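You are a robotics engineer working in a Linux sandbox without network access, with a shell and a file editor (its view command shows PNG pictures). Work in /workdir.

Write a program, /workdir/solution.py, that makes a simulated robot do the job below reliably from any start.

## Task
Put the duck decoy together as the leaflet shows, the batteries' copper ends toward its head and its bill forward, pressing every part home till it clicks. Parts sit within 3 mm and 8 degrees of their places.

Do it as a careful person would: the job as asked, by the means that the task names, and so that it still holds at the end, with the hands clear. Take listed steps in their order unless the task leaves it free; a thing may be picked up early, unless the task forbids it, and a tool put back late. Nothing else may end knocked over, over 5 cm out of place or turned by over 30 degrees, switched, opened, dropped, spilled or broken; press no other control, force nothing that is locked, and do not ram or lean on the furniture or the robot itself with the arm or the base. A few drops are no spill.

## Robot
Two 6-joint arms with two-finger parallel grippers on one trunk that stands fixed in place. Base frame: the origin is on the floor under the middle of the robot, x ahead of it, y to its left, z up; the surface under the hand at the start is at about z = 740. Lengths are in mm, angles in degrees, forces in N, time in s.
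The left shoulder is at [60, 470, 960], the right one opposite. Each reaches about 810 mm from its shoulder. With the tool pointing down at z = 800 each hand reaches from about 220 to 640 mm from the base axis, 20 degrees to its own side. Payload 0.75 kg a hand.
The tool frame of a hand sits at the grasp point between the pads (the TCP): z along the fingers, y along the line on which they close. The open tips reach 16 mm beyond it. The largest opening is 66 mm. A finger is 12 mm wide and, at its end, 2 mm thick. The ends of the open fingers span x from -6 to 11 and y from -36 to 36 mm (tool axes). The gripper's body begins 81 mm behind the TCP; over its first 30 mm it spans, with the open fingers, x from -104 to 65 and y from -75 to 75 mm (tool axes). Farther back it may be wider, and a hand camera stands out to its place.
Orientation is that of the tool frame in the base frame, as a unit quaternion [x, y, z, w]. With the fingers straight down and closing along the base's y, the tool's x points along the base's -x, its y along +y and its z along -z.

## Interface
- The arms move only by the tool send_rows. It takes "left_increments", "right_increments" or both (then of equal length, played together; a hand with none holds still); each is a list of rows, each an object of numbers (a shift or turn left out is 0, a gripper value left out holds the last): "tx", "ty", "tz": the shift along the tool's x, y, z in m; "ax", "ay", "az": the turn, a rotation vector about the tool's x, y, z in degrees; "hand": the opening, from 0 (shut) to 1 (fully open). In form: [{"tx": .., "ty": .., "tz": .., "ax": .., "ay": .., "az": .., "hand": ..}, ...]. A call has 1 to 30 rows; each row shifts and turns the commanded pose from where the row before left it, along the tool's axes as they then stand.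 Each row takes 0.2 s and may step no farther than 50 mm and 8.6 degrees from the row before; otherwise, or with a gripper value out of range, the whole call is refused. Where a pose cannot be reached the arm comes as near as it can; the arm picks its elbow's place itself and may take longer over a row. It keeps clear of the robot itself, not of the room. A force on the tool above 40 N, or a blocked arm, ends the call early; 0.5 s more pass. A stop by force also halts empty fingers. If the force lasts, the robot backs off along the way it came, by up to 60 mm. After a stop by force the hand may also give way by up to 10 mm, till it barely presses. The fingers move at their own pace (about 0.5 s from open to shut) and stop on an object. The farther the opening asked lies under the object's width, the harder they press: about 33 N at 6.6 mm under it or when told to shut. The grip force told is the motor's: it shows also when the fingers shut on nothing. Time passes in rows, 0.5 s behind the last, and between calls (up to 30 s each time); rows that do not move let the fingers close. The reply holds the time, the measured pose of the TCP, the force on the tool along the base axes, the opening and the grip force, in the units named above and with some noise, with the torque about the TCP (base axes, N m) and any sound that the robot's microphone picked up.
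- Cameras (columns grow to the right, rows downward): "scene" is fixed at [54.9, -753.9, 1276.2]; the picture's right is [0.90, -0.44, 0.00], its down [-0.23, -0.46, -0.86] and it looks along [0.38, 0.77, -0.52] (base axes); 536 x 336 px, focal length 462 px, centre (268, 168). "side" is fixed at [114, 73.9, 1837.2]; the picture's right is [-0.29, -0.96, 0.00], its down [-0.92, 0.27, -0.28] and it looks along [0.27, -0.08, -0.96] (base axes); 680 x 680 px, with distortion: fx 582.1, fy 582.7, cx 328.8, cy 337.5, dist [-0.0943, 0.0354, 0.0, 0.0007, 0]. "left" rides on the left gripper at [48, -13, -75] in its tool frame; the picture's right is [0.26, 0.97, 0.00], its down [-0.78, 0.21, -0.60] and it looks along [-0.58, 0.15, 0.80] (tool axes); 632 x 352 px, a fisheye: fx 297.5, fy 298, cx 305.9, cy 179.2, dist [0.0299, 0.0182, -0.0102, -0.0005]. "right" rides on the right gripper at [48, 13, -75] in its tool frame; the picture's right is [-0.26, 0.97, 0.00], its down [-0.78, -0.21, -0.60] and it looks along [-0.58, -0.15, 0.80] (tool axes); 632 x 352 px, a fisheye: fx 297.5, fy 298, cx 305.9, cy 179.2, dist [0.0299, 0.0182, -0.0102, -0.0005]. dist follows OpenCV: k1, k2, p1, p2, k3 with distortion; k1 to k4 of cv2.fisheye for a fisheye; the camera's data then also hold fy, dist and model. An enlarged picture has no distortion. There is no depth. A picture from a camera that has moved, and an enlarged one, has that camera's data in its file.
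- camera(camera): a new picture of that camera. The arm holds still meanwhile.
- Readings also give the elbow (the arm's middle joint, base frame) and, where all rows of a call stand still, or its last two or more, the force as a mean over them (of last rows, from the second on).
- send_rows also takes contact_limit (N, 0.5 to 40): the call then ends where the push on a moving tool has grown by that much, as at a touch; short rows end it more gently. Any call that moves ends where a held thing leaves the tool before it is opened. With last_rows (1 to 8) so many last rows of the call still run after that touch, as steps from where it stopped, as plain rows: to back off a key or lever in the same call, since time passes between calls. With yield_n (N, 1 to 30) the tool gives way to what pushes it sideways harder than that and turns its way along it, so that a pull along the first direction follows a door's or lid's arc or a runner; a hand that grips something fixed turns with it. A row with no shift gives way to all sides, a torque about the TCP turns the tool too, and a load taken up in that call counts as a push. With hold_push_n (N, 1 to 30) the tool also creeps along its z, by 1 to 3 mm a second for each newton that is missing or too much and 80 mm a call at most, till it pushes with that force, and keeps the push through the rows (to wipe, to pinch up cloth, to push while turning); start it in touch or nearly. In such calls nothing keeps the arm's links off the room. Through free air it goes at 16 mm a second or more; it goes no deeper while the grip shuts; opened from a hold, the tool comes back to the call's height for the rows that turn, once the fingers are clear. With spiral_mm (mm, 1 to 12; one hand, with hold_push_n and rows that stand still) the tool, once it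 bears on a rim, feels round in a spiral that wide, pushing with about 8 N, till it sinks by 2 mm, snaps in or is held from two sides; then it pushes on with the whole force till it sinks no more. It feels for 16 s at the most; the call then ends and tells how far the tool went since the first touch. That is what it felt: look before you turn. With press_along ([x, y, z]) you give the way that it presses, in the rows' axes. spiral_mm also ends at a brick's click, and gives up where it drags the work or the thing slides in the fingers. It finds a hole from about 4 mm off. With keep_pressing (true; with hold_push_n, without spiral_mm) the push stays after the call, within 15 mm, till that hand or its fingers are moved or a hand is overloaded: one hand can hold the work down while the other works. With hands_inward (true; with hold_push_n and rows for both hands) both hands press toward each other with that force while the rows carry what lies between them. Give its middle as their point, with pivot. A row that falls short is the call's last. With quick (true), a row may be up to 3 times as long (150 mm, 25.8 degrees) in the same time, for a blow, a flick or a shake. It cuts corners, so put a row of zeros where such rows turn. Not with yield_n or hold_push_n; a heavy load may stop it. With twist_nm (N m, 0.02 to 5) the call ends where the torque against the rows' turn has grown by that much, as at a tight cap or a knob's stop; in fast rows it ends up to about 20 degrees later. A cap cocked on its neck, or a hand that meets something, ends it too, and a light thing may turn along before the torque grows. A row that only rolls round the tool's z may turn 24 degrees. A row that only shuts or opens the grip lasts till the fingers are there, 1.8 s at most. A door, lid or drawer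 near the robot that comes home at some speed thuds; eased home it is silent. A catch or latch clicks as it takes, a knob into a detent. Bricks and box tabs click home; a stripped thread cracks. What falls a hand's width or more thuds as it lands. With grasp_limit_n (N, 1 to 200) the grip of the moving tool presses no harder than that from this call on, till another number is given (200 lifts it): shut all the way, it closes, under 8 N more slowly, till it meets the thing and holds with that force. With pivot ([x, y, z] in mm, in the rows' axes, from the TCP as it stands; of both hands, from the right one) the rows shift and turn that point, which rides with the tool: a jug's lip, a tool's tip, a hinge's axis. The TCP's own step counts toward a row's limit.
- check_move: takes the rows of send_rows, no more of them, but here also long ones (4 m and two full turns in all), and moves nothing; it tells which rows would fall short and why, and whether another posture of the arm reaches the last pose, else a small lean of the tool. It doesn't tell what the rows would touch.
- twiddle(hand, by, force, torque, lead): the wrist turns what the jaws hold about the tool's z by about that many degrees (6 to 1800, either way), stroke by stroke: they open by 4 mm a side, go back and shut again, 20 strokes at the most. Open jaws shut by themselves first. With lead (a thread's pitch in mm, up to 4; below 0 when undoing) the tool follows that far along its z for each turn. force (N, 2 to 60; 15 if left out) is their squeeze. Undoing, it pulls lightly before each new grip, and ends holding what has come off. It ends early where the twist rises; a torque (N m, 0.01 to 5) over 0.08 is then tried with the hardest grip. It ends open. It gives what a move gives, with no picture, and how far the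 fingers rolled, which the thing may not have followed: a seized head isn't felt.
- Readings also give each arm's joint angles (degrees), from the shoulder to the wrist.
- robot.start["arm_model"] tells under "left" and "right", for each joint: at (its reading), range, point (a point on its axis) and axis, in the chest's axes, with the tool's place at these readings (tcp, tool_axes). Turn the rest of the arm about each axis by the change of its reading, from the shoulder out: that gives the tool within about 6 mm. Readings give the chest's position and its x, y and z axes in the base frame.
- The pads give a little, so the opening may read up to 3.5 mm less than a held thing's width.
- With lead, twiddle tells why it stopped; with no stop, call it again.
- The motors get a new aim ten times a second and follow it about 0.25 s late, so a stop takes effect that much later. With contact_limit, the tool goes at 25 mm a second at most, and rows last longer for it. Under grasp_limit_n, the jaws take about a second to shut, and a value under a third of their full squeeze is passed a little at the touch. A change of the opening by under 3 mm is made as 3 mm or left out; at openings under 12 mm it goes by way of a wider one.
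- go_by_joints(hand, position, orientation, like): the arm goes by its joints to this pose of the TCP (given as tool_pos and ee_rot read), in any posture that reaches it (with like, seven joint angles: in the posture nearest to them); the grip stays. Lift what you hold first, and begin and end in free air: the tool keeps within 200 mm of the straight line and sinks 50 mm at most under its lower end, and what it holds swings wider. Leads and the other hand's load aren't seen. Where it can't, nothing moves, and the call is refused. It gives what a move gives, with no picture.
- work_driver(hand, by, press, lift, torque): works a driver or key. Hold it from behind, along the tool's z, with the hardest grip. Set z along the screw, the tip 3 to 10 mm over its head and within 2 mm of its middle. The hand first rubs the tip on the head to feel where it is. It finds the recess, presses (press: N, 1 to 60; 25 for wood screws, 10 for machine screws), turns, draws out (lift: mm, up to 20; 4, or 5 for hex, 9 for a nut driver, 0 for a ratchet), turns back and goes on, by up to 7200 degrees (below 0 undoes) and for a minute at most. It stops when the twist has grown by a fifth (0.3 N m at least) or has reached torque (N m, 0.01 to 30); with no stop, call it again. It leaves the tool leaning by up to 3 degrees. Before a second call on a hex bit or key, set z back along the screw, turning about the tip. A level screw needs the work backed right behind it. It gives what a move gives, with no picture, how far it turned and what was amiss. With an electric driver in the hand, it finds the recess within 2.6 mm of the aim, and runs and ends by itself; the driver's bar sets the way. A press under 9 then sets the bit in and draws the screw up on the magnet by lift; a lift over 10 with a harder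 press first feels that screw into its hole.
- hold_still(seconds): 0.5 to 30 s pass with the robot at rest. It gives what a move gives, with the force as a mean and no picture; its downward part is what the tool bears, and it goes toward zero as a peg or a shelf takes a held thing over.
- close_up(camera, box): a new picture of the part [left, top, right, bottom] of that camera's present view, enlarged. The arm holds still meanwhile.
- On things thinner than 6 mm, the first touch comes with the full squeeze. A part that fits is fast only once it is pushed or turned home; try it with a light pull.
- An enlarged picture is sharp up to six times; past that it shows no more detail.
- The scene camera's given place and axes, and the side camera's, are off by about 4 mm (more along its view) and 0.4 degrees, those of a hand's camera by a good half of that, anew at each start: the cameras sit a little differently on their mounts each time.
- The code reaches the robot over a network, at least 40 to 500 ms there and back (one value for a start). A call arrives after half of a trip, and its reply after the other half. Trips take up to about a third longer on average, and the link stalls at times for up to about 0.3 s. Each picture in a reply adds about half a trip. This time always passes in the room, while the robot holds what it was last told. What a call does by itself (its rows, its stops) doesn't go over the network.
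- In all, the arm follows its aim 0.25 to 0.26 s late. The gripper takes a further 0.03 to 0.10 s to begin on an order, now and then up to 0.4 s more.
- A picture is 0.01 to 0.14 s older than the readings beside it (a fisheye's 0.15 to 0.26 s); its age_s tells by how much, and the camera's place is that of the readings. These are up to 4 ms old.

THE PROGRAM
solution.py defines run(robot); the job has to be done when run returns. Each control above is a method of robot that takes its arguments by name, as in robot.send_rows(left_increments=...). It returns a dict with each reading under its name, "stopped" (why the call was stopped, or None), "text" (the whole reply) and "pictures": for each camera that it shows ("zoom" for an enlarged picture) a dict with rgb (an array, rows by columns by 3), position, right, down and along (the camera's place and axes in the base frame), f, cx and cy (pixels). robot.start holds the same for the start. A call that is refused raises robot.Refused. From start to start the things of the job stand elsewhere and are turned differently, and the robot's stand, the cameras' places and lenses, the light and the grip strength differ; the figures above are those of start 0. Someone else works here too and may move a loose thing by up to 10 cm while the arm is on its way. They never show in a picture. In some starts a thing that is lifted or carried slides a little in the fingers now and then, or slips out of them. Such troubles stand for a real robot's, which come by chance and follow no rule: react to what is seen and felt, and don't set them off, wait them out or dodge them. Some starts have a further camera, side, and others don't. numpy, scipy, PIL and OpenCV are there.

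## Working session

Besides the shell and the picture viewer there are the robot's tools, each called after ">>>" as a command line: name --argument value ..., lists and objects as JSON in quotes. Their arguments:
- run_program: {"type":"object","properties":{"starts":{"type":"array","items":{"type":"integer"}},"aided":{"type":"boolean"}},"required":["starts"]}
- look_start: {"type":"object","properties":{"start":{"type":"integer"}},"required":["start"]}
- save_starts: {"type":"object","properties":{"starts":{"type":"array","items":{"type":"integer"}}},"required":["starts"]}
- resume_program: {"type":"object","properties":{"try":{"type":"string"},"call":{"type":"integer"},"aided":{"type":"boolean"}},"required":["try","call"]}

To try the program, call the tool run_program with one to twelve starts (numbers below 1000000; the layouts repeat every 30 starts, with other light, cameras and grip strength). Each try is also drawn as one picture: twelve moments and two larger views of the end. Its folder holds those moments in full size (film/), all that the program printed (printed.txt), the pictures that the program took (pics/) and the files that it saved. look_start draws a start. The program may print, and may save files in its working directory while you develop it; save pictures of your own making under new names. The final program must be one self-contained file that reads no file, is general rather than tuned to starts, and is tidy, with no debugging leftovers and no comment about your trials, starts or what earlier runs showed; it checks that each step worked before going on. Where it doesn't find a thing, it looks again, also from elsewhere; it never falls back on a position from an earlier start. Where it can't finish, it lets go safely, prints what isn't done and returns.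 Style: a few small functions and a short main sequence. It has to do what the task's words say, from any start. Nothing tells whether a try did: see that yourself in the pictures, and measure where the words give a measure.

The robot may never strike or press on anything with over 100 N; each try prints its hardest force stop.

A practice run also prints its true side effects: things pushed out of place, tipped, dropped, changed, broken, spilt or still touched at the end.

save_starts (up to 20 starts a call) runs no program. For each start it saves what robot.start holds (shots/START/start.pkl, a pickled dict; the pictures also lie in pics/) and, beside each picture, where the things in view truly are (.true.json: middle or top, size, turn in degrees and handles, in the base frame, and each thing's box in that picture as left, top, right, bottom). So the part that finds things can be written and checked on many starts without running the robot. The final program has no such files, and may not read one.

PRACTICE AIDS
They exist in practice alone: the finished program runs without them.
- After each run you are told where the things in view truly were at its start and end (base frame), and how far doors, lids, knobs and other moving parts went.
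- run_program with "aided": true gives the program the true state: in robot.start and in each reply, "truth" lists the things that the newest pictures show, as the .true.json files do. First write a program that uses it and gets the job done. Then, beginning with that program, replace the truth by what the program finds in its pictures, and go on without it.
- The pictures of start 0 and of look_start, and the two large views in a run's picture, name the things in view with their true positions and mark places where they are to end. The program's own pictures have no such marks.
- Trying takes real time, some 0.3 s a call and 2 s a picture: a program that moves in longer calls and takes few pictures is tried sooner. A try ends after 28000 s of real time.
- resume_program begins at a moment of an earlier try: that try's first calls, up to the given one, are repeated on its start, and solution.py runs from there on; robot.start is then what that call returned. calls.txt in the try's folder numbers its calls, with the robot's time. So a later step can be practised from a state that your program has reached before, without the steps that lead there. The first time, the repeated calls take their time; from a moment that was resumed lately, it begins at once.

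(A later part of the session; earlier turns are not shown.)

>>> run_program --starts '[0,1,3,4,6,7,11,13]'

```text
start 0: the program ran to its end; ended at 2526 s after 845 calls; force stops 0; side effects: none; picture: runs/032_start0/film.png
truly, at the start (base frame, mm): decoy battery middle [491.0, -312.0, 753.0], turned -63.0 degrees; decoy battery middle [526.0, -184.0, 753.0], turned 171.0 degrees; remote receiver middle [406.0, 260.0, 747.0], turned 93.0 degrees; battery hatch middle [474.0, 384.0, 752.0], turned 102.0 degrees; duck head middle [422.0, -176.0, 759.0], turned 92.0 degrees; decoy wing middle [316.0, 240.0, 759.0], turned 0.0 degrees; decoy wing middle [316.0, -250.0, 759.0], turned -180.0 degrees
truly, at the end (base frame, mm): decoy battery middle [463.0, -5.0, 849.0], turned 0.0 degrees; decoy battery middle [367.0, -6.0, 855.0], turned -90.0 degrees; remote receiver middle [406.0, 260.0, 747.0], turned 93.0 degrees; battery hatch middle [474.0, 384.0, 752.0], turned 102.0 degrees; duck head middle [422.0, -176.0, 759.0], turned 92.0 degrees; decoy wing middle [316.0, 240.0, 759.0], turned 0.0 degrees; decoy wing middle [316.0, -250.0, 759.0], turned -180.0 degrees; brown fuse middle [323.0, -615.0, 762.0], turned 0.0 degrees; yellow fuse middle [363.0, -615.0, 762.0], turned 0.0 degrees; green fuse middle [403.0, -615.0, 762.0], turned 0.0 degrees; orange fuse middle [443.0, -615.0, 762.0], turned 0.0 degrees; scrap tray middle [423.0, 633.0, 755.0], turned -90.0 degrees; red fuse middle [483.0, -615.0, 762.0], turned 0.0 degrees; white fuse middle [523.0, -615.0, 762.0], turned 0.0 degrees; blue fuse middle [563.0, -615.0, 762.0], turned 0.0 degrees
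['battery', 'receiver', 'hatch', 'head', 'wing', 'wing']

start 1: the program ran to its end; ended at 908 s after 343 calls; force stops 0; side effects: none; picture: runs/032_start1/film.png
truly, at the start (base frame, mm): decoy battery middle [378.0, -117.0, 753.0], turned 44.0 degrees; decoy battery middle [670.0, -229.0, 753.0], turned -86.0 degrees; remote receiver middle [372.0, 288.0, 747.0], turned 45.0 degrees; battery hatch middle [512.0, 514.0, 752.0], turned -64.0 degrees; duck head middle [513.0, -221.0, 758.0], turned -58.0 degrees; decoy wing middle [266.0, 390.0, 759.0], turned 0.0 degrees; decoy wing middle [266.0, -100.0, 759.0], turned -180.0 degrees; duck decoy leaflet middle [662.0, 152.0, 873.0], turned -92.0 degrees; yellow fuse middle [313.0, -465.0, 762.0], turned 0.0 degrees; green fuse middle [353.0, -465.0, 762.0], turned 0.0 degrees; brown fuse middle [273.0, -465.0, 762.0], turned 0.0 degrees; orange fuse middle [393.0, -465.0, 762.0], turned 0.0 degrees; red fuse middle [433.0, -465.0, 762.0], turned 0.0 degrees
truly, at the end (base frame, mm): decoy battery middle [413.0, 145.0, 849.0], turned 0.0 degrees; decoy battery middle [356.0, 142.0, 858.0], turned 46.0 degrees; remote receiver middle [372.0, 288.0, 747.0], turned 45.0 degrees; battery hatch middle [512.0, 514.0, 752.0], turned -64.0 degrees; duck head middle [513.0, -221.0, 758.0], turned -58.0 degrees; decoy wing middle [266.0, 390.0, 759.0], turned 0.0 degrees; decoy wing middle [266.0, -100.0, 759.0], turned -180.0 degrees; brown fuse middle [273.0, -465.0, 762.0], turned 0.0 degrees; yellow fuse middle [313.0, -465.0, 762.0], turned 0.0 degrees; green fuse middle [353.0, -465.0, 762.0], turned 0.0 degrees; orange fuse middle [393.0, -465.0, 762.0], turned 0.0 degrees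; red fuse middle [433.0, -465.0, 762.0], turned 0.0 degrees; scrap tray middle [373.0, 783.0, 755.0], turned -90.0 degrees; fuse block lid middle [500.0, -670.0, 767.0], turned -90.0 degrees; white fuse middle [473.0, -465.0, 762.0], turned 0.0 degrees; blue fuse middle [513.0, -465.0, 762.0], turned 0.0 degrees
['battery', 'receiver', 'hatch', 'head', 'wing', 'wing']

start 3: the program ran to its end; ended at 1208 s after 536 calls; force stops 0; side effects: none; picture: runs/032_start3/film.png
truly, at the start (base frame, mm): decoy battery middle [492.0, -397.0, 753.0], turned 21.0 degrees; decoy battery middle [476.0, -280.0, 753.0], turned 156.0 degrees; remote receiver middle [489.0, 236.0, 747.0], turned -126.0 degrees; battery hatch middle [539.0, 55.0, 752.0], turned -109.0 degrees; duck head middle [427.0, -489.0, 759.0], turned -78.0 degrees; decoy wing middle [316.0, 140.0, 759.0], turned 0.0 degrees; decoy wing middle [316.0, -350.0, 759.0], turned 180.0 degrees; yellow fuse middle [363.0, -715.0, 762.0], turned 0.0 degrees; brown fuse middle [323.0, -715.0, 762.0], turned 0.0 degrees; green fuse middle [403.0, -715.0, 762.0], turned 0.0 degrees; orange fuse middle [443.0, -715.0, 762.0], turned 0.0 degrees; red fuse middle [483.0, -715.0, 762.0], turned 0.0 degrees; white fuse middle [523.0, -715.0, 762.0], turned 0.0 degrees
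truly, at the end (base frame, mm): decoy battery middle [411.0, -105.0, 849.0], turned 0.0 degrees; decoy battery middle [463.0, -105.0, 849.0], turned 1.0 degrees; remote receiver middle [366.0, -105.0, 844.0], turned 179.0 degrees; battery hatch middle [423.0, -105.0, 873.0], turned 180.0 degrees; duck head middle [554.0, -104.0, 892.0], turned 0.0 degrees; decoy wing middle [460.0, 77.0, 824.0], turned 0.0 degrees; decoy wing middle [460.0, -287.0, 824.0], turned 0.0 degrees; brown fuse middle [323.0, -715.0, 762.0], turned 0.0 degrees; yellow fuse middle [363.0, -715.0, 762.0], turned 0.0 degrees; green fuse middle [403.0, -715.0, 762.0], turned 0.0 degrees; orange fuse middle [443.0, -715.0, 762.0], turned 0.0 degrees; scrap tray middle [423.0, 533.0, 755.0], turned -90.0 degrees; red fuse middle [483.0, -715.0, 762.0], turned 0.0 degrees; white fuse middle [523.0, -715.0, 762.0], turned 0.0 degrees; blue fuse middle [563.0, -715.0, 762.0], turned 0.0 degrees
[]

start 4: the program ran to its end; ended at 1199 s after 552 calls; force stops 0; side effects: none; picture: runs/032_start4/film.png
truly, at the start (base frame, mm): decoy battery middle [404.0, -386.0, 753.0], turned -72.0 degrees; decoy battery middle [658.0, -395.0, 753.0], turned 173.0 degrees; remote receiver middle [459.0, 99.0, 747.0], turned -11.0 degrees; battery hatch middle [442.0, 298.0, 752.0], turned 59.0 degrees; duck head middle [506.0, -373.0, 756.0], turned 133.0 degrees; decoy wing middle [316.0, 190.0, 759.0], turned 0.0 degrees; decoy wing middle [316.0, -300.0, 759.0], turned 180.0 degrees; scrap tray middle [423.0, 583.0, 755.0], turned -90.0 degrees; brown fuse middle [323.0, -665.0, 762.0], turned 0.0 degrees; yellow fuse middle [363.0, -665.0, 762.0], turned 0.0 degrees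; green fuse middle [403.0, -665.0, 762.0], turned 0.0 degrees; orange fuse middle [443.0, -665.0, 762.0], turned 0.0 degrees; chipped propeller middle [688.0, 515.0, 757.0], turned -90.0 degrees; red fuse middle [483.0, -665.0, 762.0], turned 0.0 degrees; white fuse middle [523.0, -665.0, 762.0], turned 0.0 degrees; blue fuse middle [563.0, -665.0, 762.0], turned 0.0 degrees
truly, at the end (base frame, mm): decoy battery middle [411.0, -55.0, 849.0], turned 0.0 degrees; decoy battery middle [463.0, -55.0, 849.0], turned -1.0 degrees; remote receiver middle [366.0, -55.0, 844.0], turned 179.0 degrees; battery hatch middle [423.0, -55.0, 873.0], turned -180.0 degrees; duck head middle [554.0, -56.0, 892.0], turned 1.0 degrees; decoy wing middle [460.0, 127.0, 824.0], turned 0.0 degrees; decoy wing middle [460.0, -237.0, 824.0], turned 0.0 degrees; brown fuse middle [323.0, -665.0, 762.0], turned 0.0 degrees; yellow fuse middle [363.0, -665.0, 762.0], turned 0.0 degrees; green fuse middle [403.0, -665.0, 762.0], turned 0.0 degrees; orange fuse middle [443.0, -665.0, 762.0], turned 0.0 degrees; scrap tray middle [423.0, 583.0, 755.0], turned -90.0 degrees; red fuse middle [483.0, -665.0, 762.0], turned 0.0 degrees; white fuse middle [523.0, -665.0, 762.0], turned 0.0 degrees; blue fuse middle [563.0, -665.0, 762.0], turned 0.0 degrees
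[]

start 6: the program ran to its end; ended at 1116 s after 508 calls; force stops 0; side effects: none; picture: runs/032_start6/film.png
truly, at the start (base frame, mm): decoy battery middle [480.0, -230.0, 753.0], turned -135.0 degrees; decoy battery middle [407.0, -306.0, 753.0], turned 170.0 degrees; remote receiver middle [506.0, 205.0, 747.0], turned -143.0 degrees; battery hatch middle [480.0, 323.0, 752.0], turned -116.0 degrees; duck head middle [473.0, -66.0, 759.0], turned -29.0 degrees; decoy wing middle [316.0, 340.0, 759.0], turned 0.0 degrees; decoy wing middle [316.0, -150.0, 759.0], turned 180.0 degrees; yellow fuse middle [363.0, -515.0, 762.0], turned 0.0 degrees; brown fuse middle [323.0, -515.0, 762.0], turned 0.0 degrees; green fuse middle [403.0, -515.0, 762.0], turned 0.0 degrees; orange fuse middle [443.0, -515.0, 762.0], turned 0.0 degrees; red fuse middle [483.0, -515.0, 762.0], turned 0.0 degrees; white fuse middle [523.0, -515.0, 762.0], turned 0.0 degrees
truly, at the end (base frame, mm): decoy battery middle [411.0, 95.0, 849.0], turned 0.0 degrees; decoy battery middle [463.0, 95.0, 849.0], turned 1.0 degrees; remote receiver middle [366.0, 95.0, 844.0], turned 0.0 degrees; battery hatch middle [477.0, 215.0, 752.0], turned -138.0 degrees; duck head middle [473.0, -66.0, 759.0], turned -29.0 degrees; decoy wing middle [316.0, 340.0, 759.0], turned 0.0 degrees; decoy wing middle [316.0, -150.0, 759.0], turned 180.0 degrees; brown fuse middle [323.0, -515.0, 762.0], turned 0.0 degrees; yellow fuse middle [363.0, -515.0, 762.0], turned 0.0 degrees; green fuse middle [403.0, -515.0, 762.0], turned 0.0 degrees; orange fuse middle [443.0, -515.0, 762.0], turned 0.0 degrees; scrap tray middle [423.0, 733.0, 755.0], turned -90.0 degrees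; red fuse middle [483.0, -515.0, 762.0], turned 0.0 degrees; white fuse middle [523.0, -515.0, 762.0], turned 0.0 degrees; fuse block lid middle [550.0, -720.0, 767.0], turned -90.0 degrees
['hatch', 'head', 'wing', 'wing']

start 7: the program ran to its end; ended at 1311 s after 527 calls; force stops 0; side effects: none; picture: runs/032_start7/film.png
truly, at the start (base frame, mm): decoy battery middle [352.0, -177.0, 753.0], turned 52.0 degrees; decoy battery middle [597.0, -403.0, 753.0], turned 68.0 degrees; remote receiver middle [397.0, 303.0, 747.0], turned -10.0 degrees; battery hatch middle [411.0, 168.0, 752.0], turned -33.0 degrees; duck head middle [377.0, -336.0, 759.0], turned 21.0 degrees; decoy wing middle [266.0, 240.0, 759.0], turned 0.0 degrees; decoy wing middle [266.0, -250.0, 759.0], turned -180.0 degrees; duck decoy leaflet middle [627.0, 78.0, 873.0], turned -84.0 degrees
truly, at the end (base frame, mm): decoy battery middle [361.0, -5.0, 849.0], turned -1.0 degrees; decoy battery middle [413.0, -5.0, 849.0], turned -1.0 degrees; remote receiver middle [316.0, -5.0, 844.0], turned -180.0 degrees; battery hatch middle [373.0, -5.0, 873.0], turned 0.0 degrees; duck head middle [512.0, -8.0, 907.0], turned 0.0 degrees; decoy wing middle [266.0, 240.0, 759.0], turned 0.0 degrees; decoy wing middle [266.0, -250.0, 759.0], turned -180.0 degrees; brown fuse middle [273.0, -615.0, 762.0], turned 0.0 degrees; yellow fuse middle [313.0, -615.0, 762.0], turned 0.0 degrees; green fuse middle [353.0, -615.0, 762.0], turned 0.0 degrees; orange fuse middle [393.0, -615.0, 762.0], turned 0.0 degrees; scrap tray middle [373.0, 633.0, 755.0], turned -90.0 degrees; red fuse middle [433.0, -615.0, 762.0], turned 0.0 degrees; white fuse middle [473.0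, -615.0, 762.0], turned 0.0 degrees; blue fuse middle [513.0, -615.0, 762.0], turned 0.0 degrees; fuse block lid middle [500.0, -820.0, 767.0], turned -90.0 degrees
['head', 'wing', 'wing']

start 11: the program did not end by itself; ended at 908 s after 359 calls; force stops 0; side effects: none; picture: runs/032_start11/film.png
truly, at the start (base frame, mm): decoy battery middle [588.0, -109.0, 753.0], turned -115.0 degrees; decoy battery middle [418.0, -200.0, 753.0], turned 119.0 degrees; remote receiver middle [466.0, 261.0, 747.0], turned 160.0 degrees; battery hatch middle [398.0, 491.0, 752.0], turned 80.0 degrees; duck head middle [426.0, -74.0, 759.0], turned -134.0 degrees; decoy wing middle [266.0, 390.0, 759.0], turned 0.0 degrees; decoy wing middle [266.0, -100.0, 759.0], turned 180.0 degrees; duck decoy leaflet middle [642.0, 184.0, 873.0], turned -86.0 degrees; yellow fuse middle [313.0, -465.0, 762.0], turned 0.0 degrees; green fuse middle [353.0, -465.0, 762.0], turned 0.0 degrees; brown fuse middle [273.0, -465.0, 762.0], turned 0.0 degrees; orange fuse middle [393.0, -465.0, 762.0], turned 0.0 degrees; red fuse middle [433.0, -465.0, 762.0], turned 0.0 degrees; white fuse middle [473.0, -465.0, 762.0], turned 0.0 degrees; blue fuse middle [513.0, -465.0, 762.0], turned 0.0 degrees
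truly, at the end (base frame, mm): decoy battery middle [361.0, 145.0, 849.0], turned 0.0 degrees; decoy battery middle [413.0, 145.0, 849.0], turned 0.0 degrees; remote receiver middle [193.0, 191.0, 747.0], turned -163.0 degrees; battery hatch middle [398.0, 491.0, 752.0], turned 80.0 degrees; duck head middle [426.0, -74.0, 759.0], turned -134.0 degrees; decoy wing middle [266.0, 390.0, 759.0], turned 0.0 degrees; decoy wing middle [266.0, -100.0, 759.0], turned 180.0 degrees; brown fuse middle [273.0, -465.0, 762.0], turned 0.0 degrees; yellow fuse middle [313.0, -465.0, 762.0], turned 0.0 degrees; green fuse middle [353.0, -465.0, 762.0], turned 0.0 degrees; orange fuse middle [393.0, -465.0, 762.0], turned 0.0 degrees; red fuse middle [433.0, -465.0, 762.0], turned 0.0 degrees; fuse block lid middle [500.0, -670.0, 767.0], turned -90.0 degrees; white fuse middle [473.0, -465.0, 762.0], turned 0.0 degrees; blue fuse middle [513.0, -465.0, 762.0], turned 0.0 degrees

start 13: the program ran to its end; ended at 899 s after 326 calls; force stops 0; side effects: none; picture: runs/032_start13/film.png
truly, at the start (base frame, mm): decoy battery middle [327.0, 24.0, 753.0], turned -70.0 degrees; decoy battery middle [446.0, -292.0, 753.0], turned -96.0 degrees; remote receiver middle [398.0, 261.0, 747.0], turned -145.0 degrees; battery hatch middle [588.0, 428.0, 752.0], turned 62.0 degrees; duck head middle [485.0, -88.0, 759.0], turned -39.0 degrees; decoy wing middle [316.0, 340.0, 759.0], turned 0.0 degrees; decoy wing middle [316.0, -150.0, 759.0], turned 180.0 degrees
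truly, at the end (base frame, mm): decoy battery middle [327.0, 24.0, 753.0], turned -70.0 degrees; decoy battery middle [459.0, 97.0, 861.0], turned 107.0 degrees; remote receiver middle [398.0, 261.0, 747.0], turned -145.0 degrees; battery hatch middle [588.0, 428.0, 752.0], turned 62.0 degrees; duck head middle [485.0, -88.0, 759.0], turned -39.0 degrees; decoy wing middle [316.0, 340.0, 759.0], turned 0.0 degrees; decoy wing middle [316.0, -150.0, 759.0], turned 180.0 degrees; brown fuse middle [323.0, -515.0, 762.0], turned 0.0 degrees; yellow fuse middle [363.0, -515.0, 762.0], turned 0.0 degrees; green fuse middle [403.0, -515.0, 762.0], turned 0.0 degrees; orange fuse middle [443.0, -515.0, 762.0], turned 0.0 degrees; scrap tray middle [423.0, 733.0, 755.0], turned -90.0 degrees; red fuse middle [483.0, -515.0, 762.0], turned 0.0 degrees; white fuse middle [523.0, -515.0, 762.0], turned 0.0 degrees; fuse block lid middle [550.0, -720.0, 767.0], turned -90.0 degrees
['battery', 'battery', 'receiver', 'hatch', 'head', 'wing', 'wing']
```

```bash
cd /workdir; ls; ls runs | tail -12; python3 w/sm.py 032 2>&1 | cut -c1-400; wc -l src/*.py
```

```text
old
pics
runs
shots
solution.py
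src
start0
w
031_start25
031_start26
031_start27
031_start9
032_start0
032_start1
032_start11
032_start13
032_start3
032_start4
032_start6
032_start7
032_start0  | s0:82 TR26 I snap>  | s1:113 TR26 I V137 TR26 [199 battery is no longer where it was] V207 TR26 [232 battery is no longer where it was] TR26 [239 battery is no longer where it was] TL26 [252 battery slipped out of fingers] V265 TL50 [332 battery is not as it was seen before] TL50 [335 battery is not as it was seen before] TL26 [343 battery slipped out of fingers] V356 TR26 [418 batte
032_start1  | s0:91 TR50 HL26 I snap>8  | s1:140 TR50 HL26 I V189 [341 battery is not in sight]  | calls 343 real 1175 s robot 907.8
032_start3  | s0:84 TR26 I snap>  | s1:116 TR26 w0.0/26@123 [126 fingers missed battery] TR26 [130 battery is no longer where it was] V133 TR26 I TR26 w29.6/26@164 I snap>  | s2:185 TL25 HR26 I poke snap>8  | s3:247 TL47 I f poke snap>20  | s4:298 TR35 HL35 I snap>14  | s5:347 TL15 I thud None362 V377 TL15 I f [408 wing caught on its way in] I f [435 wing has not clicked] TL15 [440 wing is not as 
032_start4  | s0:80 TR26 I TR26 w32.9/26@110 [113 fingers missed battery] TR26 w29.3/26@121 I snap>  | s1:144 TR26 I TR26 HL50 HR26 I snap>8  | s2:235 TL25 HR26 I f snap>14  | s3:286 TL47 I f [311 hatch caught on its way in] I f [326 hatch caught on its way in] I f [339 hatch caught on its way in] I f [355 hatch caught on its way in] I snap>14  | s4:375 TR15 [381 head is not as it was seen before]
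032_start6  | s0:96 TR50 HL26 I snap>  | s1:148 TR50 w0.0/50@157 [160 fingers missed battery] TR50 [164 battery is no longer where it was] V167 TR50 HL26 I V213 TL26 I snap>8  | s2:261 TL26 HR14 HL26 I snap>8  | s3:326 TL47 I [338 left arm : held thing left tool; comma] TL60 w0.0/60@351 [354 fingers missed hatch] TL60 [358 hatch is not as it was seen before] TL60 [362 hatch is not as it was seen b
032_start7  | s0:97 TR26 I snap>  | s1:127 TR26 w0.0/26@134 [137 fingers missed battery] TR26 [141 battery is no longer where it was] V144 TR26 I snap>  | s2:176 TL25 HR26 I poke snap>8  | s3:236 TL47 I TR47 I snap>14  | s4:289 TR35 HL41 I V335 [525 head is not in sight]  | calls 527 real 1404 s robot 1311.1
032_start11  | s0:87 TR50 HL26 I snap>  | s1:137 TR26 HL26 I snap>8  | s2:191 TL26 HR25 HL26 I V249
032_start13  | s0:102 TR50 HL26 I V147 [324 battery is not in sight]  | calls 326 real 1123 s robot 898.6
  166 src/a_geometry.py
  156 src/b_vision.py
  109 src/c_models.py
  195 src/d_arm.py
   61 src/dev.py
  159 src/e_bench.py
   76 src/f_parts.py
  126 src/g_plan.py
  157 src/h_find.py
  291 src/i_handle.py
   54 src/j_main.py
    1 src/state.py
   25 src/x1.py
   10 src/x2.py
   13 src/x3.py
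   14 src/x4.py
    7 src/x5.py
   14 src/x6.py
   73 src/xlib.py
 1707 total
```

```bash
cd /workdir/src; cat a_geometry.py b_vision.py
```

```text
"""Assembles the duck decoy: batteries, receiver, hatch, head and wings, in the leaflet's order.

Lengths are in mm and angles in degrees. A pose is a 4 x 4 matrix, in the base frame unless it says otherwise.
"""
import re
from collections import namedtuple
from contextlib import suppress
from functools import lru_cache
from itertools import product
from operator import attrgetter

import cv2
import numpy as np
from scipy.linalg import eigvalsh
from scipy.ndimage import gaussian_filter, gaussian_filter1d
from scipy.optimize import least_squares
from scipy.sparse.csgraph import csgraph_from_dense, dijkstra
from scipy.spatial import ConvexHull
from scipy.spatial.transform import Rotation


class Trouble(Exception):
    """A step did not work, and may be tried again."""


class GiveUp(Exception):
    """The job cannot go on."""


# ---------------------------------------------------------------- poses

UP = np.array([0, 0, 1.])


def pose(R=np.eye(3), p=(0, 0, 0)):
    T = np.eye(4)
    T[:3, :3], T[:3, 3] = R, p
    return T


def shift(x=0., y=0., z=0.):
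    return pose(p=(x, y, z))


def turn(x=0., y=0., z=0.):
    return pose(cv2.Rodrigues(np.radians([x, y, z], dtype=float))[0])


def inv(T):
    return pose(T[:3, :3].T, -T[:3, :3].T @ T[:3, 3])


def carry(T, points):
    return np.asarray(points, float) @ T[:3, :3].T + T[:3, 3]


def unit(v):
    return v / np.maximum(np.linalg.norm(v, axis=-1, keepdims=True), 1e-9)


def nudge(T, d):
    """T shifted by d[:3] and turned about its own origin by d[3:], both along the outer axes."""
    return pose(turn(*d[3:])[:3, :3] @ T[:3, :3], T[:3, 3] + d[:3])


def gap(A, B):
    """The nudge that takes B to A."""
    return np.r_[A[:3, 3] - B[:3, 3], np.degrees(Rotation.from_matrix(A[:3, :3] @ B[:3, :3].T).as_rotvec())]


def apart(A, B):
    """Distance and angle between two poses."""
    return np.linalg.norm(gap(A, B).reshape(2, 3), axis=1)


# ---------------------------------------------------------------- shapes

def box(x, y, z):
    return np.array(list(product(x, y, z)), float)


def rect(x, y, z):
    return box(x, y, [z])[[0, 2, 3, 1]]


def ring(axis, centre, a, b=None, n=28):
    """A circle or ellipse round the axis 0, 1 or 2."""
    t = np.linspace(0, 2 * np.pi, n, endpoint=False)
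    return np.roll(np.c_[a * np.cos(t), (b or a) * np.sin(t), 0 * t], axis + 1, axis=1) + centre


def rod(axis, centre, ends, radius):
    return np.vstack([ring(axis, centre + np.eye(3)[axis] * end, radius) for end in ends])


class Solid:
    """A convex body. With a tint, its outline is looked for in pictures."""

    def __init__(self, points, tint=None):
        hull = ConvexHull(points)
        self.points, self.faces, self.tint = hull.points[hull.vertices], hull.points[hull.simplices], tint
        self.planes = np.unique(hull.equations.round(4), axis=0)
        self.low, self.high = hull.min_bound, hull.max_bound

    def hides(self, eye, points, slack):
        a = self.planes[:, :3] @ eye + self.planes[:, 3] + slack
        b = (points - eye) @ self.planes[:, :3].T
        t = -a / np.where(np.abs(b) < 1e-9, 1e-9, b)
        return np.where(b < 0, t, 0).max(1) < np.minimum(np.where(b >= 0, t, 1).min(1), 1)

    def distance(self, points, limit):
        near = points[np.all((points > self.low - limit) & (points < self.high + limit), axis=1)]
        return (near @ self.planes[:, :3].T + self.planes[:, 3]).max(1).min(initial=limit)


class Shape:
    """Convex solids and, for the cameras, closed lines (points, tint) on them."""

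    def __init__(self, solids, lines=()):
        self.solids, self.lines = solids, list(lines)
        self.points = np.vstack([s.points for s in solids])
        self.middle = (self.points.min(0) + self.points.max(0)) / 2
        self.radius = np.linalg.norm(self.points - self.middle, axis=1).max()

    @lru_cache(None)
    def skin(self, spacing=9.):
        """Points all over the surface."""
        found = []
        for face in np.vstack([s.faces for s in self.solids]):
            n = int(np.linalg.norm(face - np.roll(face, 1, 0), axis=1).max() / spacing * 1.5) + 1
            found.append(np.array([(i, j, n - i - j) for i in range(n + 1) for j in range(n + 1 - i)]) @ face / n)
        found = np.vstack(found)
        found = found[np.argsort(-np.linalg.norm(found - self.middle, axis=1))]
        return found[np.unique(np.floor(found / spacing), axis=0, return_index=True)[1]]

    def distance(self, T, points, limit):
        """How near the points come to the shape at pose T, up to limit; below 0 is inside."""
        points = carry(inv(T), points)
        points = points[np.linalg.norm(points - self.middle, axis=1) < self.radius + limit]
        return min(s.distance(points, limit) for s in self.solids) if len(points) else limit

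    def hides(self, T, eye, points, slack=.3):
        eye, points = carry(inv(T), eye), carry(inv(T), points)
        return np.any([s.hides(eye, points, slack) for s in self.solids], axis=0)

    def edges(self, view, T, spacing=5.):
        """Visible edge points (shape's frame), with their outward normals in the picture and their tints."""
        lines, found = list(self.lines), []
        for s in self.solids:
            if s.tint:
                outline = cv2.convexHull(np.float32(view.pixels(carry(T, s.points))), returnPoints=False)
                lines.append((s.points[outline[:, 0]], s.tint))
        for P, tint in lines:
            P = np.vstack([P, P[:1]])
            u = view.pixels(carry(T, P))
            step = np.diff(u, axis=0)
            sense = np.sign(np.sum(u[:-1, 0] * step[:, 1] - u[:-1, 1] * step[:, 0]))
            run = np.r_[0, np.cumsum(np.minimum(np.linalg.norm(step, axis=1), 900))]
            at = np.arange(spacing / 2, run[-1], spacing)
            k = np.searchsorted(run, at) - 1
            X = P[k] + (P[k + 1] - P[k]) * ((at - run[k]) / (run[k + 1] - run[k]))[:, None]
            found.append(np.c_[X, unit(step[k])[:, ::-1] * [sense, -sense], np.tile(tint, (len(k), 1))])
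        found = np.vstack(found)
        found = found[view.shows(carry(T, found[:, :3]))]
        found = found[~self.hides(T, view.eye, carry(T, found[:, :3]))]
        return found[:, :3], found[:, 3:5], found[:, 5:]


# ---------------------------------------------------------------- seeing

def camera_pose(picture):
    u, _, v = np.linalg.svd(np.c_[picture["right"], picture["down"], picture["along"]])
    return pose(u @ v, picture["position"])


class View:
    """An enlarged picture of a hand's camera, with the things that may cover others in it."""

    def __init__(self, picture, arm, covers=()):
        self.arm, self.read, self.covers = arm, arm.read, list(covers)
        self.f, self.centre = picture["f"], np.array([picture["cx"], picture["cy"]]) - .5
        self.image, self.fingers = np.sqrt(np.float32(picture["rgb"]) + 10), finger_shape(round(arm.width))
        self.place()

    def poses(self, error):
        """True poses of the tool and the camera, given the arm's errors."""
        tool = self.arm.forward(self.read + error[:6])
        return tool, tool @ nudge(self.arm.mount, error[6:])

    def place(self, correction=np.eye(4)):
        self.tool, self.camera = correction @ self.poses(self.arm.error)
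        self.eye, self.inward = self.camera[:3, 3], inv(self.camera)

    def pixels(self, points):
        X = carry(self.inward, points)
        return X[..., :2] / np.maximum(X[..., 2:], 5) * self.f + self.centre

    def rays(self, pixels):
        xy = (np.asarray(pixels) - self.centre) / self.f
        return unit(np.concatenate([xy, np.ones_like(xy[..., :1])], axis=-1)) @ self.camera[:3, :3].T

    def shows(self, points):
        u = self.pixels(points)
        seen = np.all((u > 3) & (u < np.array(self.image.shape[1::-1]) - 4), axis=1)
        for shape, T in self.covers + [(self.fingers, self.tool)]:
            seen[seen] = ~shape.hides(T, self.eye, points[seen], -1.)
        return seen & (carry(self.inward, points)[:, 2] > 15)

    def colours(self, points):
        """The logarithms of red, green and blue at a grid of points."""
        return np.log(cv2.remap(self.image, np.float32(self.pixels(points)), None, cv2.INTER_LINEAR) + 1)

    def crossings(self, u, normal, tint, reach):
        """Places and strengths of the colour steps met within reach pixels along each normal."""
        t = np.arange(-reach - 4, reach + 5)[:, None]
        strips = [np.float32(u[:, None] + s * normal[:, None, ::-1] * [1, -1] + t * normal[:, None])
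                  for s in (-1.5, 0, 1.5)]
        colour = np.mean([cv2.remap(self.image, m, None, cv2.INTER_LINEAR, None, cv2.BORDER_REPLICATE)
                          for m in strips], axis=0)
        fall = -gaussian_filter1d(colour, 1., axis=1, order=1)[:, 3:-3]
        fall = (fall * tint[:, None]).sum(2) + np.linalg.norm(fall, axis=2) * (1 - np.linalg.norm(tint, axis=1))[:, None]
        a, b, c = fall[:, :-2], fall[:, 1:-1], fall[:, 2:]
        peak = (b > a) & (b >= c) & (b > .06)
        at = np.arange(-reach, reach + 1) + np.where(peak, .5 * (a - c) / np.minimum(a - 2 * b + c, -1e-6), 0)
        return at, np.where(peak, b / (np.abs(b) + .25), 0)


class Match(namedtuple("Match", "pose share least count", defaults=(0., 0., 0))):
    """A fitted pose, the share of its edge points that show (least: in the worst direction), and their number."""
    score = property(lambda self: (self.share - .5) * self.count)


def fit(shape, views, guess, spread, reaches=(16, 8, 4, 3), axes=np.eye(3)):
    """Draws the shape's edges onto those in the views.

    spread says how far the guess may be off, in mm along and degrees about the axes.
    """
    T, scaled = guess, np.kron(np.eye(2), axes) / spread
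    prior = scaled @ scaled.T
    for reach in reaches:
        rows = []
        for view in views:
            X, normal, tint = shape.edges(view, T)
            if len(X):
                u = view.pixels(carry(T, X))
                slope = [((view.pixels(carry(nudge(T, d), X)) - u) * normal).sum(1) * 100 for d in np.eye(6) / 100]
                grain = np.maximum(1, view.f / np.linalg.norm(carry(T, X) - view.eye, axis=1) / 4)[:, None]
                at, strength = view.crossings(u, normal, tint, 2 * reach + 2)
                rows.append((np.transpose(slope) / grain, at / grain, strength, normal))
        if not rows:
            return Match(guess)
        J, at, strength, normal = (np.vstack(column) for column in zip(*rows))
        step, each = np.zeros(6), np.arange(len(J))
        for blur in np.geomspace(reach * .7, max(.9, reach * .2), 6):
            likely = strength * np.exp(-.5 * ((at - (J @ step)[:, None]) / blur) ** 2)
            weight, aim = likely.max(1) / max(blur, 1.5) ** 2, at[each, likely.argmax(1)]
            step = np.linalg.solve(J.T @ (J * weight[:, None]) + prior, J.T @ (weight * aim) - prior @ gap(T, guess))
        T = nudge(T, step)
    met = likely.max(1) > .15
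    shares = eigvalsh(normal[met].T @ normal[met], normal.T @ normal + np.eye(2))
    return Match(T, met.mean(), shares[0], len(J))


def best_fit(shape, views, guesses, *how):
    return max((fit(shape, views, T, *how) for T in guesses), key=lambda m: m.score, default=Match(None))


def search(shape, view, guesses, radius, keep=3, level=False):
    """Slides each guess over the picture by up to radius mm; gives the poses that match best.

    They are swung about the camera, or with level shifted at their height.
    """
    if not guesses:
        return []
    scale = view.f / np.linalg.norm(carry(guesses[len(guesses) // 2], shape.middle) - view.eye)
    coarse = int(np.clip(shape.radius * scale / 12, 2, 6))
    blur, n, found = max(1., coarse * .35), int(radius * scale / coarse) + 1, []
    smooth = cv2.GaussianBlur(view.image, (0, 0), blur)
    gx, gy = (cv2.Sobel(smooth, -1, *d, scale=blur / 8) for d in ((1, 0), (0, 1)))
    energy = np.sum(gx * gx + gy * gy, axis=2) + .03

    @lru_cache(None)
    def response(sector, tint):
        fall = -cv2.addWeighted(gx, np.cos(sector * np.pi / 8), gy, np.sin(sector * np.pi / 8), 0)
        along = np.linalg.norm(fall, axis=2)
        along = np.clip(3 * fall @ np.float32(tint), 0, along) if any(tint) else along
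        match = cv2.dilate((along ** 2 / energy) ** 2, np.ones((coarse + 1, coarse + 1)))[::coarse, ::coarse]
        return np.pad(match - match.mean(), n + 1)

    for T in guesses:
        X, normal, tint = shape.edges(view, T, 2. * coarse)
        if len(X) >= 8:
            cells = np.rint(view.pixels(carry(T, X)) / coarse).astype(int) + 1
            sectors = np.rint(np.arctan2(normal[:, 1], normal[:, 0]) * 8 / np.pi).astype(int) % 16
            score = sum(response(s, tuple(t))[y:y + 2 * n + 1, x:x + 2 * n + 1]
                        for (x, y), s, t in zip(cells, sectors, tint)) / len(X)
            slide = (np.array(np.unravel_index(score.argmax(), score.shape)[::-1]) - n) * coarse
            middle = carry(T, shape.middle)
            was, now = view.rays(view.pixels(middle) + [[0, 0], slide])
            swing = shift(*view.eye) @ turn(*np.degrees(np.cross(was, now))) @ shift(*-view.eye)
            move = shift(*(now / now[2] - was / was[2]) * (middle - view.eye)[2]) if level else swing
            found.append((score.max(), move @ T))
    return [T for _, T in sorted(found, key=lambda f: -f[0])[:keep]]


def better(match, other):
    """The other match if it is clearly better; the farther it is turned, the more clearly."""
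    if other.share < .6:
        return match
    margin = max(10, .08 * match.count) * (1 + apart(match.pose, other.pose)[1] / 30)
    return other if other.score > match.score + margin else match


def widen(shape, views, T, match):
    """The match found near T; if that is poor, one that is turned and shifted well away from T may replace it."""
    if match.share > .8:
        return match
    scatter, middle = np.random.default_rng(0).normal(0, [4, 4, 4, 15, 15, 15], (120, 6)), shift(*shape.middle)
    guesses = search(shape, views[0], [nudge(T @ middle, d) @ inv(middle) for d in scatter], 20, 8)
    other = best_fit(shape, views, guesses, [5, 5, 5, 10, 10, 10], (16, 12, 8, 4, 3))
    print('   wide', other.count and gap(other.pose, T), '%.2f' % other.share, other.count, better(match, other) is other)  #dev
    return better(match, other) if other.share > .7 else match
```

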